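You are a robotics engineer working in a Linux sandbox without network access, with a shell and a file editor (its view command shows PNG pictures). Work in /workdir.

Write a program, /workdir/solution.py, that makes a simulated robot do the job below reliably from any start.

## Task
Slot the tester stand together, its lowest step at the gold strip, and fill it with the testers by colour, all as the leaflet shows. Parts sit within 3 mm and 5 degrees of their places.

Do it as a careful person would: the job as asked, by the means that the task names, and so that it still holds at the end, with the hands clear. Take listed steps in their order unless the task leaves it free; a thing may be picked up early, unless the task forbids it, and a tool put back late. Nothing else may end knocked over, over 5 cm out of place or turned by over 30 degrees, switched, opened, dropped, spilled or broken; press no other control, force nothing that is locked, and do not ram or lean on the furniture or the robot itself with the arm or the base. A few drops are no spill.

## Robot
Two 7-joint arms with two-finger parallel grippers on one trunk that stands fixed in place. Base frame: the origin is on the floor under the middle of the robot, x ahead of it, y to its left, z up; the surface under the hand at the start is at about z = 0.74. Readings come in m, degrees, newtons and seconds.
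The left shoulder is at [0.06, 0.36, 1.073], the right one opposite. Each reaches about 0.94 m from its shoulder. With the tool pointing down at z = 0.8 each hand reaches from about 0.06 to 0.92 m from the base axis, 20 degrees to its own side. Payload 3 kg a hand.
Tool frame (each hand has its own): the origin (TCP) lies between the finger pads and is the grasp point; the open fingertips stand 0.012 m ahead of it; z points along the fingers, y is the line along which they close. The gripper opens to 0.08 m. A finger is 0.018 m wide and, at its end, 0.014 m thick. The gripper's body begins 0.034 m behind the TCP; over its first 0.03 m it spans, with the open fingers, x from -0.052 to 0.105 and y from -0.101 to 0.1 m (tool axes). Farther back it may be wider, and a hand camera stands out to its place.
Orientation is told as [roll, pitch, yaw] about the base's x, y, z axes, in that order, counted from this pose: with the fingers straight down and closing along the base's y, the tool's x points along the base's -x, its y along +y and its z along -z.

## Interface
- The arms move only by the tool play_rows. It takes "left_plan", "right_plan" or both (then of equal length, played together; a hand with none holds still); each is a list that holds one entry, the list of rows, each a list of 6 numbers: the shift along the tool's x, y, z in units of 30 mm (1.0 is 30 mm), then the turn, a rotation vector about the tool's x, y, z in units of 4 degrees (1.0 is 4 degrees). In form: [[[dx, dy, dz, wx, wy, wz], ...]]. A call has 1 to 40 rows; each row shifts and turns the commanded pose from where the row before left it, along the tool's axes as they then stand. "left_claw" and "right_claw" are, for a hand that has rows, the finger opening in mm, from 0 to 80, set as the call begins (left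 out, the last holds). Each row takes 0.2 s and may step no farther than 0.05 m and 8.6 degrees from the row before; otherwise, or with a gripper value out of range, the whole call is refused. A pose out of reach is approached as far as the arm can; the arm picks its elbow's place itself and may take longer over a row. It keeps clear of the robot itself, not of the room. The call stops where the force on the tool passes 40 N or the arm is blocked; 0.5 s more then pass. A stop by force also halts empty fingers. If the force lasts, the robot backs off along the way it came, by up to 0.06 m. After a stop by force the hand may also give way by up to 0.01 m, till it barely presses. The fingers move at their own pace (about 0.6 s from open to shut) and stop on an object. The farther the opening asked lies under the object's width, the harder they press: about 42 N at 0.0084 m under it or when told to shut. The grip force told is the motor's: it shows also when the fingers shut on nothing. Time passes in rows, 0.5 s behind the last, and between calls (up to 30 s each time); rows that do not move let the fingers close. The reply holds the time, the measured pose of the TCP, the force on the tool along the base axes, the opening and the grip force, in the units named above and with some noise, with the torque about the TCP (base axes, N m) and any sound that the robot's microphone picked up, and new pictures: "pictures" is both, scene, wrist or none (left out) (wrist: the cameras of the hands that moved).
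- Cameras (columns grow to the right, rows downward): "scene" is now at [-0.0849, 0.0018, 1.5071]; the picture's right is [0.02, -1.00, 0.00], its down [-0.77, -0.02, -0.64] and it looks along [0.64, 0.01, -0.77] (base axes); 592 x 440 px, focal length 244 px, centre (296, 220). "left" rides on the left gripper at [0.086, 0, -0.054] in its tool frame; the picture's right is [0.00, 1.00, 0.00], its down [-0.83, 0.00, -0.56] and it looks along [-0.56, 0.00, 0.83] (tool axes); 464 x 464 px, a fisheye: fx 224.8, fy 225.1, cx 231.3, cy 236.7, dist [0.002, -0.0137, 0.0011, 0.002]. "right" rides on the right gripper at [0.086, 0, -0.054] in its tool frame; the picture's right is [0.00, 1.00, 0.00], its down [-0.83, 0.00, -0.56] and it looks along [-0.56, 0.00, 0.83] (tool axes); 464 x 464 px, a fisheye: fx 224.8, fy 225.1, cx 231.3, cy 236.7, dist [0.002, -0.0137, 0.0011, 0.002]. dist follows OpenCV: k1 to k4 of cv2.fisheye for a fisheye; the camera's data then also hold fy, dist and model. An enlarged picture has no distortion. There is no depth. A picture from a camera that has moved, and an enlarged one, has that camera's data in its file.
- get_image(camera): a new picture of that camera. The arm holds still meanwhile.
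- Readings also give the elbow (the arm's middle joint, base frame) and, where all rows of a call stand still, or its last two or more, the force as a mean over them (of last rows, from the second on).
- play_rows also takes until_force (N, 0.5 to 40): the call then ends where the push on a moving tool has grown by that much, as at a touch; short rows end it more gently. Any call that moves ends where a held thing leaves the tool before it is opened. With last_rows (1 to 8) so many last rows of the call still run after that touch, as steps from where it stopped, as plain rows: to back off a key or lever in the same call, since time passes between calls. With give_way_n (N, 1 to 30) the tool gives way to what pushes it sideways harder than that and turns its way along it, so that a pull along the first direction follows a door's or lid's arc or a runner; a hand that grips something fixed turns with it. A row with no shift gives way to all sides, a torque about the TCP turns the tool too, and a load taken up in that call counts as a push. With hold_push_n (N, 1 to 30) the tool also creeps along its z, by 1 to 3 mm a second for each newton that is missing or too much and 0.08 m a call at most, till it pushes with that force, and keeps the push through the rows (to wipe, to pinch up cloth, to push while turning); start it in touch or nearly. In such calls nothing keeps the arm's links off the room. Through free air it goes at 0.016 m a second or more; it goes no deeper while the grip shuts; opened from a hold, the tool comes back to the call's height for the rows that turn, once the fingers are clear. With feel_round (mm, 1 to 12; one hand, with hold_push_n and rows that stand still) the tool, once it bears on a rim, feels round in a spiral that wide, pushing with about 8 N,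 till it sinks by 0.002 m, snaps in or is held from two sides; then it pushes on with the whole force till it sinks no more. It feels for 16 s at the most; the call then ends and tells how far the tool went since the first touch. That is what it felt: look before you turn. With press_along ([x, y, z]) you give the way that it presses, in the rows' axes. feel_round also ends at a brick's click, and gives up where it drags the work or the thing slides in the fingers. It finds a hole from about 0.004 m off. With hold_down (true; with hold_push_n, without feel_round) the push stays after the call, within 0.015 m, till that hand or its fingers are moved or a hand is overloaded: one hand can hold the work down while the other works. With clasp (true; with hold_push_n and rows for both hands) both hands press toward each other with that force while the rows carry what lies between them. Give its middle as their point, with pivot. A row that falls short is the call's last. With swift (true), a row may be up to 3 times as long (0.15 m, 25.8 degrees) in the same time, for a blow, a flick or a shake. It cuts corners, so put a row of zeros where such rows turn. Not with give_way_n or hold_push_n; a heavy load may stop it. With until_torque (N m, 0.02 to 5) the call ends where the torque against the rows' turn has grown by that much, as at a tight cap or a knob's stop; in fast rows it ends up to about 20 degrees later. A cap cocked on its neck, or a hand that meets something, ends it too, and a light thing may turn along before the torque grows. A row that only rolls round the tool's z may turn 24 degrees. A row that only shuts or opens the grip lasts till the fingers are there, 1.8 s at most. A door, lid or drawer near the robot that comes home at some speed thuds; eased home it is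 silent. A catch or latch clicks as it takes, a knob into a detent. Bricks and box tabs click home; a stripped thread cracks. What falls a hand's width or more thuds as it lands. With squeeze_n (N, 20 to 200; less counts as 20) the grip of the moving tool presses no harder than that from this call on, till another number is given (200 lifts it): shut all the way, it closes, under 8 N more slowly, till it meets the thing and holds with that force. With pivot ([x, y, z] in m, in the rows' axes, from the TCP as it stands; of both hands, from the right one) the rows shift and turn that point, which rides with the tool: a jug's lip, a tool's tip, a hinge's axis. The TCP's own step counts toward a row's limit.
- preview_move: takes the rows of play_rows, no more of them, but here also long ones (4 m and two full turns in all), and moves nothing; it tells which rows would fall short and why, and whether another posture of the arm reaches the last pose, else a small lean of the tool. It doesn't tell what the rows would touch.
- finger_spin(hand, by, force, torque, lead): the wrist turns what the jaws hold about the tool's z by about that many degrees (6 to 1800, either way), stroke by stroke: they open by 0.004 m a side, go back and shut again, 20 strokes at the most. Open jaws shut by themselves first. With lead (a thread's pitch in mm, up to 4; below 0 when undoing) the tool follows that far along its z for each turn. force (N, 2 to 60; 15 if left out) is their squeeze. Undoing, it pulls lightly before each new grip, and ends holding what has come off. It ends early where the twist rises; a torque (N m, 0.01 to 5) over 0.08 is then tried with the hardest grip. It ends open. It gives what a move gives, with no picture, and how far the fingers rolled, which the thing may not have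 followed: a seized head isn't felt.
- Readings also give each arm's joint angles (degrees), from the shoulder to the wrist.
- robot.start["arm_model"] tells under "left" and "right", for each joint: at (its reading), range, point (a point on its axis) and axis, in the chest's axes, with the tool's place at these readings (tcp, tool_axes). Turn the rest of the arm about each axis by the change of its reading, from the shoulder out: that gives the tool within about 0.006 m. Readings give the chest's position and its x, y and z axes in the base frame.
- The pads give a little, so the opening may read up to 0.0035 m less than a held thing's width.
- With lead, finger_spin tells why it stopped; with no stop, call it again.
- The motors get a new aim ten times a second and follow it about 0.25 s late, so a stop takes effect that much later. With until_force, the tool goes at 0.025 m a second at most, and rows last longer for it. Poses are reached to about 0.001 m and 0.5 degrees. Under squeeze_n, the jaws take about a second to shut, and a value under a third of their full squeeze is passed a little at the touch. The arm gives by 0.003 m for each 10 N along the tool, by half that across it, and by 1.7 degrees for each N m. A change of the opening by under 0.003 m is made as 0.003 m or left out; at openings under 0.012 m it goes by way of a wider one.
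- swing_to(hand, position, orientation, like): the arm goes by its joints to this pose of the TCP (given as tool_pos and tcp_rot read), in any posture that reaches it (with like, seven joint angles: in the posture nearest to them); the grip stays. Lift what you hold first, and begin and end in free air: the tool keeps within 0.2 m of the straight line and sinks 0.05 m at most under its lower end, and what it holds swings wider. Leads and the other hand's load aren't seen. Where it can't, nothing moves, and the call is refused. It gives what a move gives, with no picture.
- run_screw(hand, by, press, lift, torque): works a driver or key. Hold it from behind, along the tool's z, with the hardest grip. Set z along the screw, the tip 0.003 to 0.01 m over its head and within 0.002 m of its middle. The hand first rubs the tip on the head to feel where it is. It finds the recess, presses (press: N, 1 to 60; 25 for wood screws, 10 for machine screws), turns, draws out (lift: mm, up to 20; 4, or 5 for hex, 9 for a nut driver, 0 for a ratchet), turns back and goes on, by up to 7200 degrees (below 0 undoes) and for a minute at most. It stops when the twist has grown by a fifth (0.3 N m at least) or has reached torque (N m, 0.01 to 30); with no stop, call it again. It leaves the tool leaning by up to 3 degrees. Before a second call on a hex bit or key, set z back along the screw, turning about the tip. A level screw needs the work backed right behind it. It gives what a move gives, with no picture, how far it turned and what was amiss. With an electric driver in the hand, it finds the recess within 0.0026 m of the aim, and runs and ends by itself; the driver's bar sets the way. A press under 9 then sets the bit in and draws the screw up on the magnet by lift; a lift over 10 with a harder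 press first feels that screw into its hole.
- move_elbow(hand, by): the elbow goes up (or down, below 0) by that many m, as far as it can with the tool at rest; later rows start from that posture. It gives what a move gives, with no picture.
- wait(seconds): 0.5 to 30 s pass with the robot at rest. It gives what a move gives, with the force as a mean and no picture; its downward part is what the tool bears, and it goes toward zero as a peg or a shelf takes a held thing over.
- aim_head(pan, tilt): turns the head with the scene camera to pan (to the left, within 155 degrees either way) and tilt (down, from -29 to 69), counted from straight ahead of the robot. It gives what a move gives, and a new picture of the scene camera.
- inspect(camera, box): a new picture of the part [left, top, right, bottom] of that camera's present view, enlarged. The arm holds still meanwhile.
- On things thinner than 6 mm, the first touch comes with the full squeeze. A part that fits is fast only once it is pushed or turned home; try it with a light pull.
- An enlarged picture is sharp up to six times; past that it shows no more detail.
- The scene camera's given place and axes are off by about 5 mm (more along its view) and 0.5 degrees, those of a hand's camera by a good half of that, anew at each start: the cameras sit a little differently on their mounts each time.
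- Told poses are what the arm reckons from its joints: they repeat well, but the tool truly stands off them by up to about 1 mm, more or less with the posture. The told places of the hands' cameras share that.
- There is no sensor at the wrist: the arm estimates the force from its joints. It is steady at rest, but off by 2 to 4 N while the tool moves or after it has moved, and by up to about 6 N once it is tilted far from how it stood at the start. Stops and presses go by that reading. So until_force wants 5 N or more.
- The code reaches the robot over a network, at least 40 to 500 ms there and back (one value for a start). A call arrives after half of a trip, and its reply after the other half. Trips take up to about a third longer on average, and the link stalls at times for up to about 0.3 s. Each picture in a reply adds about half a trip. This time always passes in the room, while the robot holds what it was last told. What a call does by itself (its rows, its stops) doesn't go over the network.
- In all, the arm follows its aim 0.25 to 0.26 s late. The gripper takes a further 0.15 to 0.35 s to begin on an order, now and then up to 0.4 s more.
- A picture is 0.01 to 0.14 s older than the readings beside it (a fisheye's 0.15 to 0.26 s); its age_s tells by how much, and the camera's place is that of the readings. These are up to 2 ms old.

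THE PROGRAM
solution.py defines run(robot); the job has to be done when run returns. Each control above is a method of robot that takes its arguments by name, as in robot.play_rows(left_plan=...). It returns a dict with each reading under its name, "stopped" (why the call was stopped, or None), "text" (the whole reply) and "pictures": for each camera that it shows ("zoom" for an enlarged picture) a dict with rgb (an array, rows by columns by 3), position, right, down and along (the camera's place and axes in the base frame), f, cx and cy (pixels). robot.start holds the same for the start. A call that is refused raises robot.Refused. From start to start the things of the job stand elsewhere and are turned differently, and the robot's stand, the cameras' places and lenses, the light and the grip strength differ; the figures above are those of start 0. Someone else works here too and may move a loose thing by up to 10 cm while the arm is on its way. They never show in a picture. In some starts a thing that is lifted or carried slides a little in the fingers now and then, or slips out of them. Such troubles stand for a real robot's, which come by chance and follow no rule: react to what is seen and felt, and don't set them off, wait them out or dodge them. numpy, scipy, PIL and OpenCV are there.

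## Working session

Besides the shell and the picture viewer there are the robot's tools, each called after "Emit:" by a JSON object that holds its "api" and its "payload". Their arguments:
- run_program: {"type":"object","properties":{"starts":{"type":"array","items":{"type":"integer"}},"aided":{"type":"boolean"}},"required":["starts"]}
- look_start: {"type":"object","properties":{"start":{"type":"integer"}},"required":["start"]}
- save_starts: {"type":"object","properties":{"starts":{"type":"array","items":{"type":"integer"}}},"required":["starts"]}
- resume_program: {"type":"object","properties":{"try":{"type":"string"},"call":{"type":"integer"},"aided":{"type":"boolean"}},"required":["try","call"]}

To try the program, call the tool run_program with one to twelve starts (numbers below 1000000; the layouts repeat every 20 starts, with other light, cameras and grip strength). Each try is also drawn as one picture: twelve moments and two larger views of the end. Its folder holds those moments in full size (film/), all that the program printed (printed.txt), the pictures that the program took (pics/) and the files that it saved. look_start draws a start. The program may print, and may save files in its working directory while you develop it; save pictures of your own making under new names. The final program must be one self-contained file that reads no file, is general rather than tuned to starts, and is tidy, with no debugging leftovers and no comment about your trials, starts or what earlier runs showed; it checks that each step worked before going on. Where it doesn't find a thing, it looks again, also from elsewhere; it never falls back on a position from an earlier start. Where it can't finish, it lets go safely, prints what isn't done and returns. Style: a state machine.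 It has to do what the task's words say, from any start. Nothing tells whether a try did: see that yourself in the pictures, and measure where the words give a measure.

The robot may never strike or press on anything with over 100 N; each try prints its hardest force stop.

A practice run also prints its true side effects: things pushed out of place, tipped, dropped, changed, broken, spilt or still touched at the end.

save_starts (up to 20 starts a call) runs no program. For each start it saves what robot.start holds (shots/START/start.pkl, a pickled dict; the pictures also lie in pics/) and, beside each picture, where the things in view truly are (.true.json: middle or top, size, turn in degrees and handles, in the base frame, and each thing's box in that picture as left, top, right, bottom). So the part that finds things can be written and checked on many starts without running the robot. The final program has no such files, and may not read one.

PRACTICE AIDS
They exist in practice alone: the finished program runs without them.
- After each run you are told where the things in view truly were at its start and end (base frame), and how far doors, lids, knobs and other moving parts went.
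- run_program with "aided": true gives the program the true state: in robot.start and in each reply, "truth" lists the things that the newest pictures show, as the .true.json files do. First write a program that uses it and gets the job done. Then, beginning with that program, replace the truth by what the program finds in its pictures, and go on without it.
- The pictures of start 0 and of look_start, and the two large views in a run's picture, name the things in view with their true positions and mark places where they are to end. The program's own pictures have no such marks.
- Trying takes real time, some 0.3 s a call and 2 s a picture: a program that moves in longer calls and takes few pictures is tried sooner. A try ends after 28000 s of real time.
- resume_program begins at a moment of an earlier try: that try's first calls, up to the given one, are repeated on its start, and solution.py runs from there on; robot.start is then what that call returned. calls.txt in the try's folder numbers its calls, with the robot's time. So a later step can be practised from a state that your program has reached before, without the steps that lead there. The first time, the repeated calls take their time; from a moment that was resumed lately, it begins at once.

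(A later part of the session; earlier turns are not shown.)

```bash
cd /workdir && cat src/70_job.py
```

```text
# ---------------------------------------------------------------------------------------------------
# The job
# ---------------------------------------------------------------------------------------------------

MOST_STEPS = 120    # for the whole job
DRAG_PUSH = 16      # N on the plinth while it is drawn over the table
SEARCH_SPOTS = ((400, -480), (400, 480), (640, -520), (640, 520), (400, -170), (400, 170), (720, -170), (720, 170))
SEARCH_HEIGHT = 270
HOME_WITHIN = 4.0   # how far over its seat a thing may be let go
# For a thing that has caught: its shift in each next try, along it and across it.
RETRY_SHIFTS = ((0, 0), (0, 0), (0, 1), (0, -1), (1.2, 0), (-1.2, 0), (0, 2), (0, -2), (2.2, 0), (-2.2, 0))


class Job:
    """A state machine: each state is a method that returns the next one."""

    def __init__(self, robot):
        self.link = Link(robot)
        self.left, self.right = self.arms = [Arm(self.link, side) for side in ("left", "right")]
        self.world = World()
        self.planner = Planner(self.world, self.arms)
        self.head_eye = View(robot.start["pictures"]["scene"]).eye
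        self.scene_correction = np.eye(4)
        self.plan = None
        self.workplace = None  # where the plinth is to be drawn
        self.surveyed = False
        self.doubted = []      # the testers that were looked at again after the stand was filled
        self.steps = 0

    def run(self):
        state = self.survey
        while state:
            try:
                state = state()
            except (Stopped, self.link.robot.Refused):
                state = self.recover

    # -- States -------------------------------------------------------------------------------------

    def survey(self):
        """Find the things from the head, and set all three cameras right against the plinth."""
        world = self.world
        whole, *scene = self.scene_views()
        world.table = table_outline(whole)
        for thing in (world.plinth, world.rack, world.leaflet):
            world.find(thing, scene)
        if world.plinth.local is None and not self.look_for([world.plinth]):
            return self.finish
        for arm in self.arms:
            self.calibrate(arm)
        self.scene_correction, _ = fit_camera([scene], world.plinth.pose, (5, 5, 7, 0.5, 0.5, 0.5), 0.3, world.solids([world.plinth]))
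        for thing in world.things[1:]:
            world.find(thing, scene, upright=True)
        self.look_for(world.missing(), from_head=False)
        self.workplace = self.planner.workplace()
        self.surveyed = True
        return self.choose

    def choose(self):
        """Plan the next step."""
        world, planner = self.world, self.planner
        world.note_losses()
        self.plan, waiting = None, world.waiting()
        self.steps += 1
        if self.steps > MOST_STEPS or any(thing.failures >= MOST_FAILURES for thing in waiting):
            return self.finish
        if not waiting:
            return self.review
        thing, sign, free = waiting[0], world.sign, self.free_arms()
        for held in world.held():
            if held is thing or held is not sign:
                return self.choose_for_held(held, held is thing and self.workplace is None)
        if world.sought():
            return self.search
        if self.workplace is not None:
            way = planner.plinth_way(self.workplace, planner.plan_drag(self.workplace, free)[1])
            return self.clear(way, 12, world.loose_testers(), free) or self.draw_plinth
        if thing in (world.brace, sign) and sign.parent not in self.arms:  # in the rack, it bars the way to the brace
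            self.plan = planner.plan(sign, free, [])
            return self.take if self.plan else self.failed(thing)
        self.plan = planner.plan_seating(thing, free)
        if self.plan:
            return self.take
        others = [tester for tester in world.loose_testers() if tester is not thing]
        self.plan = planner.plan_seating(thing, self.arms, others)
        if self.plan and self.plan.arm not in free:
            return self.hand_over
        if self.plan:
            return self.clear(planner.hand_space(self.plan), 30, others, free) or self.failed(thing)
        thing.failures += 1
        if not thing.is_round or max(planner.seating_room(thing, arm, [world.plinth.pose])[0] for arm in free) < LEAST_ROOM:
            self.workplace = planner.workplace()
            return self.choose
        reach = planner.plan(thing, free, [], ignoring=others)
        return self.set_aside(thing, free) or reach and self.clear(planner.hand_space(reach), 30, others, free) or self.choose

    def choose_for_held(self, thing, seating):
        """Plan where a thing that is in the fingers goes."""
        planner = self.planner
        fit_to_seat = seating and (thing.is_round or not thing.grip.lying)
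        self.plan = planner.plan_held(thing, planner.seat_goals(thing), True) if fit_to_seat else None
        if self.plan:
            return self.put
        thing.failures += seating
        if thing is self.world.sign or thing is self.world.brace and thing.grip.lying:
            in_other_hand = self.world.children(self.other(thing.parent))
            if not in_other_hand:
                return self.hand_over
            thing = in_other_hand[0]
        self.plan = planner.plan_held(thing, planner.spare_goals(thing), False)
        return self.lay_down if self.plan else self.finish

    def clear(self, space, gap, testers, arms):
        """Plan to set aside a tester that is within gap of the points in space, the nearest first; None if none can be."""
        gaps = {tester: clearance(space, moved(tester.shape.solids, tester.pose)) for tester in testers}
        for tester in sorted(testers, key=gaps.get):
            if gaps[tester] < gap and self.set_aside(tester, arms, space):
                return self.take
        return None

    def set_aside(self, thing, arms, keep_clear=()):
        """Plan to put a tester elsewhere on the table: out of the way, or where an arm can take it; None if it can't be."""
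        self.plan = self.planner.plan(thing, arms, self.planner.spare_goals(thing, keep_clear))
        return self.take if self.plan else None

    def failed(self, thing):
        thing.failures += 1
        if self.plan and self.plan.thing is thing:
            thing.bad_tries += ((self.plan.arm, self.plan.grip, self.plan.turn),)
        return self.choose

    def search(self):
        """Look for a thing that is not where it was."""
        thing = self.world.sought()
        for arm in self.arms:
            arm.glide(raised(arm.aim, max(0, TABLE_Z + SEARCH_HEIGHT - arm.aim[2, 3])))
        if not (self.look_for_dropped(thing) or self.look_for([thing])):
            thing.failures += MOST_FAILURES // 3
        return self.choose

    def relocate(self):
        """The plinth or the rack doesn't show where it was: look for both from the head."""
        world, views = self.world, self.scene_views()[1:]
        for base in (world.plinth, world.rack):
            world.find_loaded(base, views, world.measure(base, views))
        return self.failed(self.plan.thing)

    def draw_plinth(self):
        """Draw the plinth over the table by one of its slots, to where all its seats are in reach."""
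        world, plinth = self.world, self.world.plinth
        arm, hook = self.planner.plan_drag(self.workplace, self.free_arms())
        plinth.failures += 1
        if not arm or plinth.failures > MOST_FAILURES:
            self.workplace = None
            return self.choose
        hover = raised(plinth.pose @ hook, 110)
        self.park(self.other(arm))
        self.travel(arm, hover)
        view = arm.look(hover, opening=80)
        if world.track_around(self.workplace[:3, 3], view, plinth) and distance(raised(plinth.pose @ hook, 110), hover) < 10:
            arm.glide(raised(plinth.pose @ hook, 12), step=25, rest=1)
            arm.glide(raised(plinth.pose @ hook, -3), until_force=8)
            arm.drag((self.workplace - plinth.pose)[:2, 3], DRAG_PUSH)
            plinth.set(shift(*(arm.pose - plinth.pose @ hook)[:2, 3]) @ plinth.pose)
            world.track(plinth, arm.look(raised(arm.aim, 100)))
        self.workplace = self.planner.workplace()
        return self.choose

    def take(self):
        """Look at the thing from close above, grip it and lift it."""
        world, plan = self.world, self.plan
        arm, thing = plan.arm, plan.thing
        self.park(self.other(arm))
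        hover = self.hover_over(plan)
        self.travel(arm, hover)
        view = arm.look(hover, opening=plan.grip.opening)
        if not world.track_around(hover[:3, 3], view, thing.parent or thing):
            if thing.parent is world.rack:
                return self.relocate
            thing.forget()
            return self.failed(thing)
        if distance(self.hover_over(plan), hover) > 15 or not self.planner.is_clear(plan) or not self.grasp(plan):
            return self.failed(thing)
        arm.glide(raised(arm.aim, 25), step=10)
        return self.choose if plan.goal is None else self.put if plan.seating else self.lay_down

    def hand_over(self):
        """Pass the held board to the other hand."""
        board = self.world.held()[0]
        giver, taker, opening = board.parent, self.other(board.parent), board.grip.opening + 10
        yaw = 30 if board.grip.lying else 90
        meeting = shift(470, 0, 960) @ turn(z=yaw if giver is self.right else -yaw) @ inverse(board.local)
        self.park(taker)
        self.travel(giver, meeting)
        if not self.world.measure_hold(board, self.with_side_view(giver.look(meeting), giver, board)):
            return self.failed(board)
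        plan = Plan(board, taker, board.grips[0], 180)
        hover = self.hover_over(plan)
        self.travel(taker, hover @ shift(z=-60))
        view = taker.look(hover, opening=plan.grip.opening)
        hand = moved(fingers(giver.gap) + PALM, giver.pose)
        board.set(fit_pose(board.shape, [view], board.pose, (2, 2, 1.5, 0.3, 0.5, 0.5), hand).pose, giver)
        leaver = taker
        if self.grasp(plan):
            giver.set_fingers(opening)
            leaver = giver
        leaver.glide(leaver.aim @ shift(z=-100))
        self.park(leaver)
        return self.choose if leaver is giver else self.failed(board)

    def put(self):
        """Carry the thing over its seat, line it up by the camera, slide it down and let go."""
        world, plan = self.world, self.plan
        arm, thing = plan.arm, plan.thing
        self.park(self.other(arm))
        goal = expected = world.plinth.pose @ plan.goal
        self.travel(arm, raised(goal, thing.depth + 40) @ inverse(thing.local))
        for stage in range(2):
            low = raised(goal, thing.depth + 14) @ inverse(thing.local)
            if stage:
                arm.glide(raised(low, arm.aim[2, 3] - low[2, 3]), raised(low, 20), step=30)
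                arm.glide(low, until_force=9)
            view = arm.look()
            if not world.track(world.plinth, view):
                return self.relocate
            if thing is world.brace and world.note_perched(world.cheeks, view):
                return self.failed(thing)
            if not world.measure_hold(thing, self.with_side_view(view, arm, thing)):
                return self.failed(thing)
            goal = world.measure_seat(thing, plan.goal, view)
            if distance(goal, expected) > 12:
                return self.failed(thing)
        height = self.slide_in(plan, goal)
        if height > HOME_WITHIN:
            thing.catches += 1
            if height < thing.depth:  # set straight again, it comes out without lifting what it is caught in
                arm.glide(raised(goal, height) @ inverse(thing.local), until_force=9)
            arm.glide(raised(arm.aim, thing.depth + 20), step=10)
            return self.failed(thing)
        arm.set_fingers(plan.grip.release)
        thing.parent, thing.local = world.plinth, plan.goal
        return self.check

    def check(self):
        """Back away and see whether the thing stands in its seat."""
        world, plan = self.world, self.plan
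        arm, thing = plan.arm, plan.thing
        for _ in range(2):
            view = arm.look(raised(arm.aim, 55), step=20)
            world.track(world.plinth, view)
            fit = world.measure_seated(thing, self.with_side_view(view, arm, thing), thing.pose)
            if fit.quality > 0.45 and thing.is_seated_at(fit.pose):
                return self.choose
        if fit.quality > 0.45:
            thing.set(fit.pose)
        else:
            thing.forget()
        return self.failed(thing)

    def review(self):
        """Look the filled stand over with all three cameras, and go closer to a tester that doesn't show in its seat."""
        world = self.world
        seated = [thing for thing in world.testers if thing.parent is world.plinth]
        for arm in self.arms:
            self.park(arm)
        views = [self.stand_view(arm, seated) for arm in (None, *self.arms)]
        for thing in seated:
            fit = world.measure_seated(thing, views, thing.pose)
            if thing not in self.doubted and not (fit.quality > 0.5 and thing.is_seated_at(fit.pose)):
                self.doubted.append(thing)
                self.plan = plan = self.planner.plan_seating(thing, self.arms, seated)
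                if plan:
                    self.travel(plan.arm, raised(world.plinth.pose @ plan.goal @ plan.grip.tool, 45))
                    return self.check
        return self.finish

    def lay_down(self):
        """Set the held thing down on the table."""
        plan = self.plan
        arm, thing = plan.arm, plan.thing
        self.park(self.other(arm))
        self.travel(arm, raised(plan.goal, thing.depth + 40) @ inverse(thing.local))
        self.world.measure_hold(thing, [arm.look()])
        if arm.is_empty:
            return self.failed(thing)
        arm.glide(*[raised(plan.goal, thing.depth + height) @ inverse(thing.local) for height in (40, 6)], step=30)
        arm.glide(raised(plan.goal, -4) @ inverse(thing.local), until_force=9)
        arm.set_fingers(plan.grip.width + 3 if thing is self.world.sign else plan.grip.release)  # it tips over if it can lean
        thing.set(plan.goal)
        arm.glide(raised(arm.aim, 55), step=20)
        return self.choose

    def recover(self):
        """After a stop or a refusal: see what the hands still hold, and start the step anew."""
        self.steps += 5
        self.link.call("wait", seconds=1)  # till the fingers have come to rest
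        for arm in self.arms:
            arm.aim = arm.pose
        if self.steps > MOST_STEPS + 20:
            return self.report
        if not self.surveyed:
            return self.survey if self.steps < MOST_STEPS else self.finish
        return self.failed(self.plan.thing) if self.plan else self.choose

    def finish(self):
        """Set down what the hands still hold, and take them away."""
        self.world.note_losses()
        for thing in self.world.held():
            self.plan = self.planner.plan_held(thing, self.planner.spare_goals(thing), False)
            if self.plan:
                return self.lay_down
        for arm in self.arms:
            self.park(arm)
        return self.report

    def report(self):
        undone = [thing.name for thing in self.world.unseated()]
        print("Not done: " + ", ".join(undone) if undone else "The stand is built and filled.")

    # -- Moves --------------------------------------------------------------------------------------

    def other(self, arm):
        return self.right if arm is self.left else self.left

    def free_arms(self):
        return [arm for arm in self.arms if not self.world.children(arm)]

    def arm_near(self, spot):
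        return min(self.free_arms(), key=lambda arm: np.linalg.norm(arm.chain.shoulder[:2] - spot))

    def travel(self, arm, goal):
        """Rise, and swing over to a pose at or above the goal."""
        if distance(arm.aim, goal) > 3 or angle_between(arm.aim, goal) > 2:
            for _ in range(3):  # the arm picks its own posture as it rises, and the swings depend on that
                start, swings = self.planner.route(arm, goal)
                if distance(start, arm.aim) < 2:
                    break
                arm.glide(start)
            for poses, joints in swings:
                arm.swing(poses, joints)

    def park(self, arm):
        """Take a hand to its own side, from where its camera overlooks the table."""
        side = 1 if arm is self.left else -1
        yaw = 42 if self.world.children(arm) else 72  # a held board hides what lies straight ahead
        pose = tool_pose((360, side * 600, 1130), -side * yaw, 28)
        if distance(arm.aim, pose) > 10:
            self.travel(arm, pose)

    def hover_over(self, plan):
        """The pose over the grip at which the fingertips are well above the thing and any tester."""
        thing = plan.thing
        post = 40 * (thing.shape is CHEEK and not thing.is_lying)  # the fingers go down beside it
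        top = max(apply(thing.pose, thing.shape.skin)[:, 2].max() - post, TABLE_Z + 90)
        return raised(plan.pick, top + 30 - plan.pick[2, 3])

    def grasp(self, plan):
        """Go down from the hover and shut the fingers; tells whether they hold the thing."""
        arm, grip, hover = plan.arm, plan.grip, self.hover_over(plan)
        up = np.array([0, 0, 1]) if plan.thing.is_lying else plan.thing.pose[:3, 2]
        arm.glide(hover, shift(*up * min(36, distance(hover, plan.pick))) @ plan.pick, step=25)
        arm.glide(plan.pick, until_force=10)
        if distance(arm.pose, plan.pick) < 4:
            if arm.set_fingers(0) and abs(arm.gap + 0.8 - grip.width) < 2.5:
                plan.thing.hold(arm, grip, plan.thing.pose @ turn(z=plan.turn))
                return True
            arm.set_fingers(grip.opening)
        arm.glide(hover)
        return False

    def slide_in(self, plan, goal):
        """Lower the held thing to its goal; tells how far short of that it stays."""
        arm, thing = plan.arm, plan.thing
        aside = shift(*RETRY_SHIFTS[thing.catches % len(RETRY_SHIFTS)])
        way = [*(thing.entry or [shift(z=thing.depth + 6)]), shift(z=-2.5)]
        way = [goal @ aside @ pose @ inverse(thing.local) for pose in way]
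        arm.glide(way[0], rest=1)
        arm.glide(*way[1:], until_force=14 if thing in self.world.shelves else 9)
        height = self.height_left(arm, thing, goal)
        if HOME_WITHIN < height < thing.depth + 3 and thing.is_round:
            arm.feel_for_pocket()
        elif HOME_WITHIN < height < thing.bite:
            arm.glide(raised(goal, -4) @ inverse(thing.local), until_force=22)
        else:
            return height
        return self.height_left(arm, thing, goal)

    def height_left(self, arm, thing, goal):
        """How far a held thing stands over its goal; a flat part is measured anew, since it may turn in the fingers."""
        if arm.is_empty or not (thing.is_round or self.world.measure_hold(thing, self.with_side_view(arm.look(), arm, thing))):
            return np.inf
        return thing.height_over(thing.pose, goal)

    # -- Looks --------------------------------------------------------------------------------------

    def head_view(self):
        return View(self.link.call("aim_head", pan=0, tilt=50)["pictures"]["scene"], self.scene_correction)

    def scene_views(self):
        """The head's whole view, and the table's left and right half enlarged, with the arms out of the way."""
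        for arm in self.arms:
            self.park(arm)
        whole = self.head_view()
        halves = [np.array([(200, y, TABLE_Z) for y in ys] + [(950, y, 900) for y in ys]) for ys in ((-20, 580), (-580, 20))]
        return [whole] + [self.link.close_up("scene", whole, half) for half in halves]

    def stand_view(self, arm, things, hand=()):
        """The stand and the things, enlarged from afar by an arm's camera or (None) by the head's."""
        whole = arm.look() if arm else self.head_view()
        points = np.concatenate([apply(thing.pose, 1.1 * thing.shape.skin) for thing in (*things, self.world.plinth)])
        return self.world.align(self.link.close_up(arm.side if arm else "scene", whole, points, [*hand, *whole.hand]))

    def with_side_view(self, view, arm, thing):
        """An upright board is edge-on to the hand that works it: add a view from the head or the other hand."""
        if thing not in self.world.racked:
            return [view]
        other, pose = self.other(arm), thing.pose
        eyes = {None: self.head_eye, other: other.pose[:3, 3]}
        looker = max(eyes, key=lambda looker: abs(unit(eyes[looker] - pose[:3, 3]) @ pose[:3, 1]))
        return [view, self.stand_view(looker, [thing], arm.solids)]

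    def look_at(self, arm, point, yaw, height):
        self.park(self.other(arm))
        self.travel(arm, self.planner.viewpoint(arm, point, yaw, height))
        return arm.look()

    def look_for(self, things, from_head=True):
        """Look from the head and then from place after place, till the things are found; tells whether they are."""
        for spot in [None] * from_head + list(SEARCH_SPOTS):
            if all(thing.local is not None for thing in things):
                break
            views = self.scene_views()[1:] if spot is None else [self.look_at(self.arm_near(spot), spot, 0, SEARCH_HEIGHT)]
            for thing in self.world.missing():
                self.world.find(thing, views, upright=thing.lost_at is None and not thing.failures)
        return all(thing.local is not None for thing in things)

    def look_for_dropped(self, thing):
        """Look from two sides and from the head at where a thing may have landed; tells whether it is found."""
        for pose in self.world.landings(thing):
            arm = self.arm_near(pose[:2, 3])
            views = [self.look_at(arm, pose[:2, 3] + (0, side * 110), -side * 60, SEARCH_HEIGHT) for side in (1, -1)]
            self.park(arm)
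            if self.world.find_dropped(thing, [*views, self.stand_view(None, [self.world.rack])], pose):
                return True
        return False

    def calibrate(self, arm):
        """Set a hand's camera right by looking at the plinth from three sides."""
        plinth = self.world.plinth
        for height in (200, 230, 180):
            shots = [[self.look_at(arm, plinth.pose[:3, 3], yaw, height)] for yaw in (-40, 40, 120)]
            correction, fit = fit_camera(shots, plinth.pose, (4, 4, 4, 0.4, 0.4, 0.4), 8, self.world.solids([plinth]))
            if fit.quality > 0.85:
                arm.camera_correction = correction
                plinth.set(fit.pose)
                return
            self.world.find(plinth, shots[-1])


def run(robot):
    Job(robot).run()
```

```bash
cd /workdir && cat src/40_arms.py; cat tmp/dry.py; cat tmp/ed.py; cat dev/drop3.py; cat dev/log.py
```

```text
# ---------------------------------------------------------------------------------------------------
# Driving the robot
# ---------------------------------------------------------------------------------------------------

class Stopped(Exception):
    """A move that should have been free met something, or lost what it carried."""


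class Link:
    """The robot's controls, and its latest readings."""

    def __init__(self, robot):
        self.robot, self.reply = robot, robot.start

    def call(self, control, **arguments):
        self.reply = getattr(self.robot, control)(**arguments)
        return self.reply

    def close_up(self, camera, whole, points, hand=()):
        """The part of a camera's whole view that shows the points, enlarged."""
        pixels = np.clip(whole.pixels(points), 0, whole.size)
        reply = self.robot.inspect(camera=camera, box=[int(value) for value in (*pixels.min(0), *pixels.max(0))])
        return View(reply["pictures"]["zoom"], inverse(whole.told) @ whole.pose, hand)


class Arm:
    """One arm: its readings, its moves, its camera and what it holds."""

    def __init__(self, link, side):
        start = link.robot.start
        chest = frame(np.array(start["chest position"]) * 1000, np.array(start["chest axes"]).T)
        self.link, self.side = link, side
        self.chain = Chain(start["arm_model"][side], chest)
        self.aim = self.pose
        self.camera_correction = np.eye(4)

    def reading(self, name):
        return np.array(self.link.reply[f"{self.side}_{name}"], float)

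    @property
    def pose(self):
        axes = Rotation.from_euler("xyz", self.reading("tcp_rot"), degrees=True).as_matrix()
        return frame(self.reading("tool_pos") * 1000, axes) @ DOWN

    @property
    def joints(self):
        return self.reading("joint angles")

    @property
    def gap(self):
        return float(self.reading("finger_gap")) * 1000

    @property
    def is_empty(self):
        """Whether the fingers have shut on nothing."""
        return self.gap < 2

    @property
    def solids(self):
        """The hand and the forearm."""
        limbs = [Solid(frame(middle), np.full(3, 50.0)) for middle in self.chain.limbs(self.joints[None])[0]]
        return moved(fingers(self.gap) + PALM + CAMERA_AND_WRIST, self.pose) + limbs

    def play(self, rows, opening=None, **options):
        """Play rows of changes in mm and degrees; tells whether they ran to their end."""
        if opening is not None:
            options[f"{self.side}_claw"] = float(opening)
        rows = (np.array(rows) / (30, 30, 30, 4, 4, 4)).tolist()
        return not self.link.call("play_rows", **{f"{self.side}_plan": [rows]}, **options)["stopped"]

    def glide(self, *poses, step=45, rest=0, **options):
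        """Go through the poses in straight lines; with until_force, tells whether the tool met nothing."""
        rows, here = [], self.aim
        for pose in poses:
            change = change_of(inverse(here) @ pose)
            count = int(max(np.linalg.norm(change[:3]) / step, np.linalg.norm(change[3:]) / 8)) + 1
            stations = [nudge(change * k / count) for k in range(count + 1)]
            rows += [change_of(inverse(a) @ b) for a, b in zip(stations, stations[1:])]
            here = pose
        rows += [np.zeros(6)] * rest
        through = all(self.play(rows[k:k + 40], **options) for k in range(0, len(rows), 40))
        self.note_arrival(here)
        if not through and "until_force" not in options:
            raise Stopped(self.link.reply["stopped"])
        return through

    def set_fingers(self, opening):
        """Open or shut the fingers; tells whether they got there without a stop."""
        through = self.play([np.zeros(6)], opening)
        self.aim = self.aim if through else self.pose
        return through

    def feel_for_pocket(self):
        """Push down lightly and feel round till the held thing sinks in."""
        self.play([np.zeros(6)] * 3, hold_push_n=10, feel_round=3, press_along=(-self.aim[2, :3]).tolist())
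        self.aim = self.pose

    def drag(self, way, push):
        """Press the fingertips on what they touch, and draw it along the way (x, y) in short steps."""
        goal = self.pose[:2, 3] + way
        for _ in range(int(np.linalg.norm(way) / 8) + 12):
            force, left = self.reading("contact_force")[2], goal - self.pose[:2, 3]
            if np.linalg.norm(left) < 3:
                break
            along = unit(left) * min(np.linalg.norm(left), 8) * (force > 0.7 * push)
            step = np.r_[along, np.clip((force - push) / 3.5, -5, 2)]
            self.aim = shift(*step) @ self.aim
            if not self.play([np.r_[step @ self.aim[:3, :3] / 3, 0, 0, 0]] * 3):
                raise Stopped(self.link.reply["stopped"])
        self.glide(raised(self.pose, 3), raised(self.pose, 20), step=6)

    def swing(self, poses, joints):
        """Go by the joints to the last of the poses, in free air; through them in rows if the robot finds no way."""
        end = poses[-1]
        angles = Rotation.from_matrix((end @ inverse(DOWN))[:3, :3]).as_euler("xyz", degrees=True)
        try:
            self.link.call("swing_to", hand=self.side, position=(end[:3, 3] / 1000).tolist(),
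                           orientation=angles.tolist(), like=np.array(joints).tolist())
            self.note_arrival(end)
        except self.link.robot.Refused:
            self.glide(*poses)
        if self.link.reply["stopped"] or distance(self.pose, end) > 10:
            raise Stopped(self.link.reply["stopped"])

    def note_arrival(self, pose):
        """Rows go on from the pose last commanded, unless the tool was kept from it."""
        miss = change_of(inverse(pose) @ self.pose)
        self.aim = pose if np.linalg.norm(miss[:3]) < 1.5 and np.linalg.norm(miss[3:]) < 0.8 else self.pose

    def look(self, *poses, **options):
        """Go through the poses, come to rest and take a picture."""
        self.glide(*poses, rest=2, pictures="wrist", **options)
        return View(self.link.reply["pictures"][self.side], self.camera_correction,
                    moved(fingers(self.gap) + PALM, self.pose))
# plan-level dry run on the 20 layouts
exec(open('/workdir/dev/dbg.py').read())
import time
np.set_printoptions(precision=0,suppress=True,linewidth=200)
class R:
    class Refused(Exception): pass
def dry(s,verbose=False):
    r=R(); r.start=pickle.load(open(f'/workdir/shots/{s}/start.pkl','rb'))
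    J=Job(r); W=J.world; T=truth(s)
    W.plinth.set(T['plinth']); W.plinth.local[2,3]=766
    rk=T['cheek1']@shift(y=-75); rk[2,3]=760; W.rack.set(rk)
    for part,(_,slot) in zip([*W.cheeks,W.brace,W.sign],RACK_SLOTS): part.parent,part.local=W.rack,slot
    sc=[View(r.start['pictures']['scene'])]
    W.table=table_outline(sc[0])
    W.shelves[0].set(T['pshelf']); W.shelves[1].set(T['bshelf'])
    for t in W.testers:
        n=t.name.split()[0]
        if n in T: t.set(shift(*T[n][:3,3]))
    W.find(W.leaflet,sc)
    for t in W.missing():
        if not W.find(t,sc):
            if t.is_round:
                for y in (-480,480,-540,540,-400,400):
                    if clearance(np.array([[450.,y,770]]),W.solids())>45: t.set(shift(450,y,740)); break
            elif t is not W.leaflet: t.set(shift(y=-82 if T['bshelf'][1,3]<T['pshelf'][1,3] else 82)@T['bshelf'])
    if verbose: print([(t.name,t.pose[:2,3],round(yaw_of(t.pose))) for t in W.shelves+[W.leaflet] if t.local is not None])
    t0=time.time(); J.workplace=J.planner.workplace(); out=['%d plinth %s %.0f'%(s,W.plinth.pose[:2,3],yaw_of(W.plinth.pose)),'table x0 %.0f'%W.table[:,0].min(),'wp %s %.1fs'%(None if J.workplace is None else J.workplace[:2,3],time.time()-t0)]
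    held={}
    for k in range(60):
        st=J.choose(); n=st.__name__; p=J.plan
        if n in('take','put','lay_down'):
            if p.goal is None: p.thing.parent=p.arm; p.thing.local=inverse(p.grip.tool); p.thing.grip=p.grip; p.arm.link.reply=dict(p.arm.link.reply,**{p.arm.side+'_tool_pos':[.36,.6*(1 if p.arm.side=='left' else -1),1.13]}); out.append('hold'+p.arm.side[0])
            elif p.seating: p.thing.parent,p.thing.local=W.plinth,p.goal; gi=[i for i,g in enumerate(p.thing.grips) if g is p.grip][0]; out.append(p.thing.name[:3]+p.arm.side[0].upper()+(str(gi) if gi else ''))
            else: p.thing.set(p.goal,W.rack if p.thing in W.racked else None); out.append('ASIDE(%s%s%s)'%(p.thing.name[:3],p.arm.side[0].upper(),p.goal[:2,3]))
        elif n=='hand_over':
            a=J.other(W.sign.parent); W.sign.parent=a; a.link.reply=dict(a.link.reply,**{a.side+'_tool_pos':[.36,.6*(1 if a.side=='left' else -1),1.13]}); out.append('HO')
        elif n=='draw_plinth':
            d=J.planner.plan_drag(J.workplace,J.arms); out.append('DRAG(%s)'%(d and (d[0].side,d[1][:2,3]),)); W.plinth.set(J.workplace); J.workplace=None
        elif n=='choose': out.append('?')
        else: out.append(n+str([t.name for t in W.waiting()][:1])); break
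    print(' '.join(out),'%.0fs'%(time.time()-t0),flush=True)
for s in map(int,sys.argv[1:]): dry(s)
def sub(f,a,b):
    f='/workdir/'+f; s=open(f).read(); assert s.count(a)>=1,(f,a); open(f,'w').write(s.replace(a,b))
def between(f,a,b,new):
    f='/workdir/'+f; s=open(f).read(); i=s.index(a); j=s.index(b,i) if b else len(s); open(f,'w').write(s[:i]+new+s[j:])
H,S,V,F,K,A,W,P,J=['src/'+n+'.py' for n in('00_head','10_shapes','20_vision','25_finding','30_kinematics','40_arms','50_world','60_planning','70_job')]
D='dev/log.py'

# DEV: let each cheek go while it is lifted; stop when both are seated
def dev_setup(J):
    seed=int(abs(J.left.pose[0,3]*100+J.right.pose[1,3]*1000+J.head_eye[0]*1e4))
    rng=np.random.default_rng(seed); W=J.world
    take=J.take; done=[]
    def dropping():
        nxt=take(); t=J.plan.thing
        if t in W.cheeks and t.parent is J.plan.arm and t not in done:
            height=float(rng.choice([15,40,80,120])); off=rng.normal(size=2)*6
            done.append(t); arm=J.plan.arm; L('DROP',t.name,height,off); print('DROP',t.name,height)
            arm.glide(shift(*off,height)@arm.aim@turn(x=rng.normal()*3,z=rng.normal()*3))
            try: arm.glide(raised(arm.aim,100),opening=arm.gap+4)
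            except Stopped: pass
            arm.aim=arm.pose; arm.set_fingers(0)
            raise Stopped('dev')
        return nxt
    J.take=dropping
_waiting=World.waiting
def waiting(self):
    w=_waiting(self)
    return w if (w and w[0].shape is CHEEK) else []
World.waiting=waiting


# ===================== DEV LOGGING (not part of the final program) =====================
import time as _time, pickle as _pickle, traceback as _tb
_log=open('log.txt','w'); _J=[None]; _n=[0]; _fits=[]; _calls=[0]
np.set_printoptions(precision=1,suppress=True,linewidth=200)
def L(*a):
    t=_J[0].link.reply['time_s'] if _J[0] else 0
    print('%5.1f #%d'%(t,_calls[0]),*a,file=_log,flush=True)
def _six(p): return np.r_[p[:3,3],yaw_of(p)]
_NAMES={id(v):k for k,v in list(globals().items()) if isinstance(v,Shape)}
_fit_pose=fit_pose
def fit_pose(shape,views,pose,prior,blockers=(),pivot=np.eye(4),jumps=2):
    f=_fit_pose(shape,views,pose,prior,blockers,pivot,jumps)
    if hasattr(views[0],'tag'):
      L('      fit',_NAMES.get(id(shape),'group%d'%len(shape.solids)),'pr',prior[0],'d',change_of(inverse(pose@pivot)@f.pose@pivot),'q %.2f'%f.quality,f.count,'%.1f'%f.shown)
      for v in views:
        if not hasattr(v,'ov'): v.ov=cv2.resize((v.rgb[...,::-1]*255).astype(np.uint8),None,fx=2,fy=2,interpolation=cv2.INTER_CUBIC)
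        P,_=shape.edges(apply(inverse(f.pose),v.eye)); P=apply(f.pose,P); ok=np.ones(len(P),bool)
        for s in list(blockers)+v.hand: ok&=~s.hides(v.eye,P+unit(v.eye-P),-0.2)
        for u in (v.pixels(P[ok])+0.5)*2-0.5:
            if 0<=u[0]<v.ov.shape[1]-1 and 0<=u[1]<v.ov.shape[0]-1: v.ov[int(u[1]+.5),int(u[0]+.5)]=(0,255,0) if f.quality>0.5 else (0,0,255)
        _dirty[v.tag]=v
    return f
_dirty={}
def _flush():
    for k,v in _dirty.items(): cv2.imwrite('ov_%03d.jpg'%k,v.ov,[1,88])
    _dirty.clear()
_look=Arm.look
def look(self,*a,**k):
    v=_look(self,*a,**k); v.tag=_calls[0]; L('   LOOK',self.side,v.tag); _snap(v); return v
Arm.look=look
def _snap(v):
    J=_J[0]; W=J.world
    st={'things':[(t.name,None if t.local is None else t.pose,getattr(t.parent,'name',getattr(t.parent,'side',None))) for t in W.things],
        'corr':{a.side:a.camera_correction for a in J.arms},'scene':J.scene_correction,'tools':{a.side:(a.pose,a.gap,a.joints) for a in J.arms},
        'truth':J.link.reply.get('truth')}
    _pickle.dump(st,open('st_%03d.pkl'%_calls[0],'wb'))
_call=Link.call
def call(self,control,**a):
    _flush(); _calls[0]+=1
    try: r=_call(self,control,**a)
    except Exception as e: L('   REFUSED',control,e); raise
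    side=a.get('hand') or ('left' if 'left_plan' in a else 'right')
    if control not in('aim_head','wait'):
        opt={k:v for k,v in a.items() if k in('until_force','hold_push_n','feel_round','left_claw','right_claw')}
        extra=[l for l in r['text'].split('\n') if not l.startswith(('time_s','left_','right_','chest','head pan','stopped in')) and l.strip() and 'joints allow' not in l]
        L('   ',control[:5],side[0],len(a.get(side+'_plan',[[]])[0]),opt or '',np.array(r[side+'_tool_pos'])*1000,np.array(r[side+'_tcp_rot']),'F',np.array(r[side+'_contact_force']),'gap %.1f'%(r[side+'_finger_gap']*1000),('STOP '+r['stopped'].split('; the commanded')[0].split('): ')[-1][:90]) if r['stopped'] else '',' | '.join(extra)[:200])
    return r
Link.call=call
_close=Link.close_up
def close_up(self,camera,*a):
    _calls[0]+=1; v=_close(self,camera,*a)
    if len(a)>2: v.tag=_calls[0]; L('   SIDE',camera,v.tag,'f %.0f'%v.focal[0])
    return v
Link.close_up=close_up
_find=World.find
def find(self,thing,views,near=None,**k):
    r=_find(self,thing,views,near,**k)
    if thing.looks is not None: L('   find',thing.name,r,_six(thing.pose) if r else '','LYING' if r and thing.is_lying else '','near' if near is not None else '')
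    return r
World.find=find
_fb=World.find_dropped
def find_dropped(self,b,*a):
    r=_fb(self,b,*a); L('   DROPPED',b.name,r,change_of(b.pose) if r else ''); return r
World.find_dropped=find_dropped
_slide=Job.slide_in
def slide_in(self,plan,goal):
    home=goal@inverse(plan.thing.local); _miss[0]=-1
    r=_slide(self,plan,goal); L('   SLIDE',plan.thing.name,plan.arm.side[0],r<=HOME_WITHIN,'end-home',plan.arm.pose[:3,3]-home[:3,3],'miss %.1f'%_miss[0],'fails',plan.thing.failures); return r
_miss=[0]; _tmiss=Thing.height_over
def miss(self,a,b): _miss[0]=_tmiss(self,a,b); return _miss[0]
Thing.height_over=miss
_seated=World.measure_seated
def measure_seated(self,thing,views,seat):
    r=_seated(self,thing,views,seat); L('   SEATED',thing.name,'q %.2f'%r.quality,'h %.1f'%_tmiss(thing,r.pose,seat)); return r
World.measure_seated=measure_seated
_hold=World.measure_hold
def measure_hold(self,thing,view,*a):
    g=thing.grasped; r=_hold(self,thing,view,*a)
    if thing.local is not None and thing.grasped is not g: L('   SLID',thing.name,change_of(thing.grasped@inverse(g)))
    if not r: L('   HOLD False',thing.name)
    return r
World.measure_hold=measure_hold
Job.slide_in=slide_in
def _pname(p): return getattr(p,'name',getattr(p,'side',None))
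def _save(J):
    st={'things':{t.name:(t.local,_pname(t.parent),t.failures) for t in J.world.things},'corr':[a.camera_correction for a in J.arms],
        'aim':[a.aim for a in J.arms],'scene':J.scene_correction,'table':J.world.table,'workplace':J.workplace,'calls':_calls[0],
        'lost':{t.name:(t.lost_at,next((i for i,g in enumerate(t.grips) if g is t.grip),None)) for t in J.world.things},
        'start':{k:J.link.robot.start[k] for k in('arm_model','chest position','chest axes')}}
    _pickle.dump(st,open('job_%03d.pkl'%_calls[0],'wb'))
def _restore(robot,st):
    robot.start.update(st['start']); robot.start['pictures']=robot.aim_head(pan=0,tilt=50)['pictures']; st['table']=st['table'].reshape(-1,2); J=Job(robot); P={_pname(x):x for x in J.world.things+J.arms}; P[None]=None
    for n,(l,p,f) in st['things'].items(): P[n].local,P[n].parent,P[n].grasped,P[n].grip=l,P[p],l,(P[n].grips or [None])[0]
    for n,(l,g) in st.get('lost',{}).items(): P[n].lost_at,P[n].grip=l,None if g is None else P[n].grips[g]
    for a,c,m in zip(J.arms,st['corr'],st['aim']): a.camera_correction,a.aim=c,m
    J.scene_correction,J.world.table,J.workplace=st['scene'],st['table'],st['workplace']; _calls[0]=st['calls']
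    J.survey=J.choose; J.surveyed=True
    return J
def _wrap(name):
    f=getattr(Job,name)
    def g(self,*a,**k):
        p=self.plan; t=_time.process_time()
        L('STATE',name,*((p.thing.name,p.arm.side,'turn',p.turn,'grip',[i for i,x in enumerate(p.thing.grips) if x is p.grip],'seating',p.seating) if p and name in('take','put') else [getattr(x,'name','') for x in a[:1]]))
        if name=='choose': _save(self)
        r=f(self,*a,**k); _flush()
        if name=='survey': L('workplace',None if self.workplace is None else _six(self.workplace))
        return r
    setattr(Job,name,g)
_fc=fit_camera
def fit_camera(*a):
    c,f=_fc(*a); L('   camera',change_of(c),_six(f.pose),'q %.2f'%f.quality); return c,f
for _s in ('recover','set_aside','look_for','report','survey','choose','take','put','check','hand_over','finish','failed','search','draw_plinth','review','relocate','lost','lay_down'):
    if hasattr(Job,_s): _wrap(_s)
def run(robot):
    _J[0]=_restore(robot,_pickle.loads(RESUME)) if 'RESUME' in globals() else Job(robot)
    if 'dev_setup' in globals(): dev_setup(_J[0])
    try: _J[0].run()
    except BaseException: L(_tb.format_exc()); raise
    finally: _flush()
```

```bash
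cd /workdir && ls tmp/dry_*; for f in tmp/dry_a*.txt; do echo $f; cat $f; done | cut -c1-400; for f in tmp/dry_b*.txt; do echo $f; cat $f; done | cut -c1-400
```

```text
tmp/dry_a.txt
tmp/dry_a0.txt
tmp/dry_a1.txt
tmp/dry_b.txt
tmp/dry_b0.txt
tmp/dry_b1.txt
tmp/dry_old.py
tmp/dry_a.txt
0 plinth [588. -25.] -7 table x0 296 wp None 0.9s lefR rigR1 holdr HO croR HO potL1 midL topL heaR pinR purR teaR blaR broL redR oraR bluR2 whiR yelR greR1 finish[] 7s
1 plinth [722. 112.] -92 table x0 392 wp [662. 112.] 2.6s ASIDE(whiR[445. 100.]) DRAG(('left', array([-107.,  -18.]))) lefL rigR1 holdr HO croR HO potL midL2 topL heaR pinL1 purR teaL ? ? ? ? ? ? ? ? ? ? ? ? broL redL oraR bluL whiL yelL greR finish[] 20s
2 plinth [591.  16.] -101 table x0 288 wp None 1.0s lefR rigR1 holdr HO croR HO potL1 midL topL heaR pinL1 purR teaL blaR broL redR oraL bluL whiR yelR greR finish[] 6s
3 plinth [606.  54.] 82 table x0 296 wp None 1.1s lefR rigR1 holdr croL potL midL1 ? ? ? ? ? ? ? ? ? ? ? ? finish['top shelf'] 8s
4 plinth [592. -71.] -86 table x0 296 wp None 1.7s lefR rigR1 holdr HO croR potR midR1 HO topL heaR pinR1 purL teaL ? ? ? ? ? ? ? ? ? ? ? ? broL redR oraR bluR whiL yelR greR finish[] 16s
5 plinth [597.   9.] -97 table x0 296 wp None 0.9s lefR rigR1 holdr HO croR HO potL midL topL heaR pinL1 purL teaR blaL broL redR oraL bluL whiR yelL greR finish[] 7s
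6 plinth [676. -70.] -176 table x0 284 wp [656. -50.] 2.2s DRAG(('left', array([-107.,  -18.]))) lefR rigR4 holdr HO croR HO potL1 midL topL heaR pinL1 purL teaL blaL broL redR oraL bluL whiL yelL greL finish[] 8s
7 plinth [738.  64.] -105 table x0 444 wp [698.  24.] 2.0s ASIDE(blaR[ 570. -350.]) DRAG(('left', array([107., -18.]))) lefR3 rigR1 holdr HO croR HO potL midL topL2 heaR pinL1 purL teaL blaR broL redR oraL bluR whiR yelL greR finish[] 11s
8 plinth [613. -32.] -84 table x0 284 wp None 1.0s lefR rigR1 holdr HO croR potR midR1 HO topL heaR pinL1 purR teaL blaL broL redR oraL bluR whiR yelR greR finish[] 6s
9 plinth [808.  91.] -180 table x0 392 wp [728. 131.] 2.9s ASIDE(oraL[495. 325.]) DRAG(('right', array([110., -18.]))) lefL rigL2 holdr HO croR HO potL1 midL topL heaR pinL1 purL ASIDE(teaR[ 445. -100.]) teaL blaL broL redL oraL bluL whiL yelL greL finish[] 15s
tmp/dry_a0.txt
0 plinth [588. -25.] -7 table x0 296 wp None 1.0s lefR rigR1 holdr HO croR HO potL1 midL topL heaR pinR purR teaR blaR broL redR oraR bluR2 whiR yelR greR1 review[] 8s
2 plinth [591.  16.] -101 table x0 288 wp None 1.1s lefR rigR1 holdr croL1 potL1 midL topL heaR pinL purR teaL blaL broL redR oraL bluL whiR yelR greR review[] 7s
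4 plinth [592. -71.] -86 table x0 296 wp None 1.0s lefR rigR1 holdr HO croR potR midR1 HO topL heaR pinR1 purL teaL blaR broL redR1 oraR1 bluR whiL yelR greR review[] 8s
6 plinth [676. -70.] -176 table x0 284 wp [656. -50.] 2.2s DRAG(('left', array([-107.,  -18.]))) lefR rigR4 holdr HO croR HO potL1 midL topL heaR pinL1 purL teaL blaL broL redR oraL1 bluL whiL yelL greL review[] 9s
8 plinth [613. -32.] -84 table x0 284 wp None 1.1s lefR rigR1 holdr HO croR potR midR1 HO topL heaR pinR purR teaL blaL broL redR oraL1 bluR whiR yelR greR review[] 8s
10 plinth [689. -13.] 91 table x0 100 wp [609. -13.] 2.6s DRAG(('left', array([110.,  28.]))) lefR rigR1 holdr HO croR HO potL1 midL topL heaR pinL1 purR teaL blaL broR redL oraL bluR whiR yelL greL review[] 10s
12 plinth [711. -55.] -94 table x0 396 wp [691. -55.] 2.2s DRAG(('left', array([-107.,  -18.]))) lefR rigR1 holdr HO croR HO potL midL topL1 heaR pinL purR teaL ? ? ? ? ? ? ? ? ? ? ? ? broL redR oraL bluR whiR yelL greR review[] 19s
14 plinth [649. -38.] -92 table x0 340 wp None 1.0s lefR rigR1 holdr HO croR potR HO midL topL heaR pinL purR teaL blaL broL redR oraL bluR whiL yelR greR review[] 8s
16 plinth [768.  37.] -180 table x0 404 wp [688.  37.] 2.1s ASIDE(purR[ 470. -100.]) ASIDE(pinL[470.  75.]) DRAG(('left', array([-107.,  -18.]))) lefL rigR4 holdr croL1 potL midL topL heaR pinL1 purL teaL ? ? ? ? ? ? ? ? ? ? ? ? broL redR oraL1 bluL ASIDE(whiR[445. -50.]) whiL yelL greL review[] 32s
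18 plinth [611.  53.] -91 table x0 300 wp None 0.9s lefR rigR1 holdr croL potL midL topL heaR pinL purR teaL blaL broL redR oraL bluL whiL yelL greR review[] 7s
tmp/dry_a1.txt
1 plinth [722. 112.] -92 table x0 392 wp [662. 112.] 2.4s ASIDE(whiR[445. 100.]) DRAG(('left', array([-107.,  -18.]))) lefL rigR1 holdr HO croR HO potL midL2 topL heaR pinL purR teaL blaL broL redL oraR bluL1 whiL yelL greR review[] 13s
3 plinth [606.  54.] 82 table x0 296 wp None 1.1s lefR rigR1 holdr croL potL midL1 ? ? ? ? ? ? ? ? ? ? ? ? finish['top shelf'] 9s
5 plinth [597.   9.] -97 table x0 296 wp None 1.6s lefR rigR1 holdr HO croR HO potL midL topL heaR pinL purL teaR blaL broL redR oraL bluL whiR yelL greR review[] 9s
7 plinth [738.  64.] -105 table x0 444 wp [698.  24.] 2.6s ASIDE(blaR[ 570. -350.]) DRAG(('left', array([107., -18.]))) lefR3 rigR1 holdr HO croR HO potL midL topL2 heaR pinL purL teaL blaR broL redR oraL bluR whiR yelL greR review[] 14s
9 plinth [808.  91.] -180 table x0 392 wp [728. 131.] 2.9s ASIDE(oraR[ 545. -325.]) ASIDE(broL[495. 325.]) DRAG(('right', array([110., -18.]))) lefL rigL2 holdr croL1 potL1 midL topL heaR pinL1 purL ASIDE(teaR[ 445. -100.]) teaL blaL broL redL oraL bluL whiL yelL greL review[] 17s
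11 plinth [571.  74.] -91 table x0 280 wp None 1.1s lefL rigR1 holdr croL potL midL topL heaR pinL1 purR teaL blaR broL redR oraR bluL whiR yelL greR review[] 7s
13 plinth [710. -75.] -81 table x0 396 wp [690. -75.] 2.3s DRAG(('left', array([-110.,  -18.]))) lefR rigR1 holdr HO croR HO potL midL topL1 heaR pinR purR teaL1 blaR broL redR oraL bluR whiR yelR greR review[] 9s
15 plinth [504. -80.] 2 table x0 192 wp None 1.4s lefR rigR1 holdr croL1 potL midL topL heaR pinR purL1 teaR blaR broR redR1 oraR bluR ASIDE(whiR[ 370. -525.]) whiR yelR greR review[] 9s
17 plinth [503. -39.] -94 table x0 196 wp None 1.1s lefR rigR1 holdr HO croR potR midR1 HO topL heaR pinL purR teaL blaR broR redR oraL1 bluL whiL yelR greR review[] 7s
19 plinth [615. -19.] -174 table x0 296 wp None 0.9s lefR rigR4 holdr HO croR HO potL1 midL topL heaR pinL purL teaL blaR broL redL oraL1 bluL whiL yelL greL review[] 7s
tmp/dry_b.txt
10 plinth [689. -13.] 91 table x0 100 wp [609. -13.] 2.3s DRAG(('left', array([110.,  28.]))) lefR rigR1 holdr HO croR HO potL1 midL topL heaR pinL1 purR teaL blaL broR redL oraL bluR whiR yelL greL finish[] 9s
11 plinth [571.  74.] -91 table x0 280 wp None 1.0s lefL rigR1 holdr croL potL midL topL heaR pinL1 purR1 teaL blaR broL redR oraR bluL whiR yelL greR finish[] 6s
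12 plinth [711. -55.] -94 table x0 396 wp [691. -55.] 2.1s DRAG(('left', array([-107.,  -18.]))) lefR rigR1 holdr HO croR HO potL midL topL1 heaR pinL1 purR teaL blaR broL redR oraL bluR whiR yelL greR finish[] 8s
13 plinth [710. -75.] -81 table x0 396 wp [690. -75.] 1.9s DRAG(('left', array([-110.,  -18.]))) lefR rigR1 holdr HO croR HO potL midL topL1 heaR pinR1 purR teaL1 blaR broL redR oraL bluR whiR yelR greR finish[] 8s
14 plinth [649. -38.] -92 table x0 340 wp None 1.0s lefR rigR1 holdr HO croR potR HO midL topL heaR pinL purR teaL1 blaL1 broL redR oraL bluR whiL yelR greR finish[] 7s
15 plinth [504. -80.] 2 table x0 192 wp None 1.0s lefR rigR1 holdr HO croR potR1 midR2 HO topL heaR pinR purL1 teaR blaR broR redR oraR bluR ASIDE(whiR[320. 100.]) whiR yelR greR finish[] 10s
16 plinth [768.  37.] -180 table x0 404 wp [688.  37.] 2.1s ASIDE(purR[ 470. -100.]) ASIDE(pinL[470.  75.]) DRAG(('left', array([-107.,  -18.]))) lefL rigR4 holdr HO croR HO potL midL topL heaR pinL1 purL teaL ? ? ? ? ? ? ? ? ? ? ? ? broL redR oraL1 bluL ASIDE(whiR[445. -50.]) whiL yelL greL finish[] 32s
17 plinth [503. -39.] -94 table x0 196 wp None 1.3s lefR rigR1 holdr HO croR potR midR1 HO topL heaR pinL1 purR1 teaL blaR broR redR1 oraL1 bluL whiL yelR greR finish[] 7s
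18 plinth [611.  53.] -91 table x0 300 wp None 1.3s lefR rigR1 holdr croL potL midL topL heaR pinL1 purR teaL1 blaL broL redR oraL bluL whiL yelL greR finish[] 7s
19 plinth [615. -19.] -174 table x0 296 wp None 0.9s lefR rigR4 holdr HO croR HO potL1 midL topL heaR pinL1 purL1 teaL blaR broL redL oraL1 bluL whiL yelL greL finish[] 6s
tmp/dry_b0.txt
0 plinth [588. -25.] -7 table x0 296 wp None 1.1s lefR rigR1 holdr HO croR HO potL1 midL topL heaR pinR purR teaR blaR broL redR oraR bluR2 whiR yelR greR1 review[] 10s
2 plinth [591.  16.] -101 table x0 288 wp None 1.2s lefR rigR1 holdr croL1 potL1 midL topL heaR pinL purR teaL blaL broL redR oraL bluL whiR yelR greR review[] 10s
4 plinth [592. -71.] -86 table x0 296 wp None 1.2s lefR rigR1 holdr HO croR potR midR1 HO topL heaR pinR1 purL teaL blaR broL redR1 oraR1 bluR whiL yelR greR review[] 10s
6 plinth [676. -70.] -176 table x0 284 wp [656. -50.] 2.3s DRAG(('left', array([-107.,  -18.]))) lefR rigR4 holdr HO croR HO potL1 midL topL heaR pinL1 purL teaL blaL broL redR oraL1 bluL whiL yelL greL review[] 11s
8 plinth [613. -32.] -84 table x0 284 wp None 1.5s lefR rigR1 holdr HO croR potR midR1 HO topL heaR pinR purR teaL blaL broL redR oraL1 bluR whiR yelR greR review[] 10s
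10 plinth [689. -13.] 91 table x0 100 wp [609. -13.] 2.5s DRAG(('left', array([110.,  28.]))) lefR rigR1 holdr HO croR HO potL1 midL topL heaR pinL1 purR teaL blaL broR redL oraL bluR whiR yelL greL review[] 13s
12 plinth [711. -55.] -94 table x0 396 wp [691. -55.] 2.3s DRAG(('left', array([-107.,  -18.]))) lefR rigR1 holdr HO croR HO potL midL topL1 heaR pinL purR teaL ? ? ? ? ? ? ? ? ? ? ? ? broL redR oraL bluR whiR yelL greR review[] 21s
14 plinth [649. -38.] -92 table x0 340 wp None 1.3s lefR rigR1 holdr HO croR potR HO midL topL heaR pinL purR teaL blaL broL redR oraL bluR whiL yelR greR review[] 12s
16 plinth [768.  37.] -180 table x0 404 wp [688.  37.] 2.5s ASIDE(purR[ 445. -125.]) ASIDE(pinL[495. 575.]) DRAG(('left', array([-107.,  -18.]))) lefL rigR4 holdr croL1 potL midL topL heaR pinL1 purL teaL ? ? ? ? ? ? ? ? ? ? ? ? broL redR oraL1 bluL ASIDE(whiR[445. -50.]) whiL yelL greL review[] 43s
18 plinth [611.  53.] -91 table x0 300 wp None 1.2s lefR rigR1 holdr croL potL midL topL heaR pinL purR teaL blaL broL redR oraL bluL whiL yelL greR review[] 10s
tmp/dry_b1.txt
1 plinth [722. 112.] -92 table x0 392 wp [662. 112.] 2.2s ASIDE(whiR[445. 100.]) DRAG(('left', array([-107.,  -18.]))) lefL rigR1 holdr HO croR HO potL midL2 topL heaR pinL purR teaL blaL broL redL oraR bluL1 whiL yelL greR review[] 17s
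3 plinth [606.  54.] 82 table x0 296 wp None 1.2s lefR rigR1 holdr croL potL ? ? ? ? ? ? midL1 ? ? ? ? ? ? ? ? ? ? ? ? finish['top shelf'] 12s
5 plinth [597.   9.] -97 table x0 296 wp None 2.2s lefR rigR1 holdr HO croR HO potL midL topL heaR pinL purL teaR blaL broL redR oraL bluL whiR yelL greR review[] 12s
7 plinth [738.  64.] -105 table x0 444 wp [698.  24.] 2.0s ASIDE(blaR[ 570. -350.]) DRAG(('left', array([107., -18.]))) lefR3 rigR1 holdr HO croR HO potL midL topL2 heaR pinL purL teaL blaR broL redR oraL bluR whiR yelL greR review[] 17s
9 plinth [808.  91.] -180 table x0 392 wp [728. 131.] 3.2s ASIDE(oraR[ 545. -325.]) ASIDE(broL[495. 325.]) DRAG(('right', array([110., -18.]))) lefL rigL2 holdr croL1 potL1 midL topL heaR pinL1 purL ASIDE(teaR[ 445. -100.]) teaL blaL broL redL oraL bluL whiL yelL greL review[] 24s
11 plinth [571.  74.] -91 table x0 280 wp None 1.3s lefL rigR1 holdr croL potL midL topL heaR pinL1 purR teaL blaL broL redR oraR bluL whiR yelL greR review[] 10s
13 plinth [710. -75.] -81 table x0 396 wp [690. -75.] 2.2s DRAG(('left', array([-110.,  -18.]))) lefR rigR1 holdr HO croR HO potL midL topL1 heaR pinR purR teaL1 blaR broL redR oraL bluR whiR yelR greR review[] 13s
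15 plinth [504. -80.] 2 table x0 192 wp None 1.2s lefR rigR1 holdr croL1 potL midL topL heaR pinR purR4 teaR blaR broR redR1 oraR bluR ASIDE(whiR[ 370. -525.]) whiR yelL greR review[] 11s
17 plinth [503. -39.] -94 table x0 196 wp None 1.2s lefR rigR1 holdr HO croR potR midR1 HO topL heaR pinL purR teaL blaR broR redR oraL1 bluL whiL yelR greR review[] 10s
19 plinth [615. -19.] -174 table x0 296 wp None 1.1s lefR rigR4 holdr HO croR HO potL1 midL topL heaR pinL purL teaL blaR broL redR oraL1 bluL whiL yelL greL review[] 10s
```

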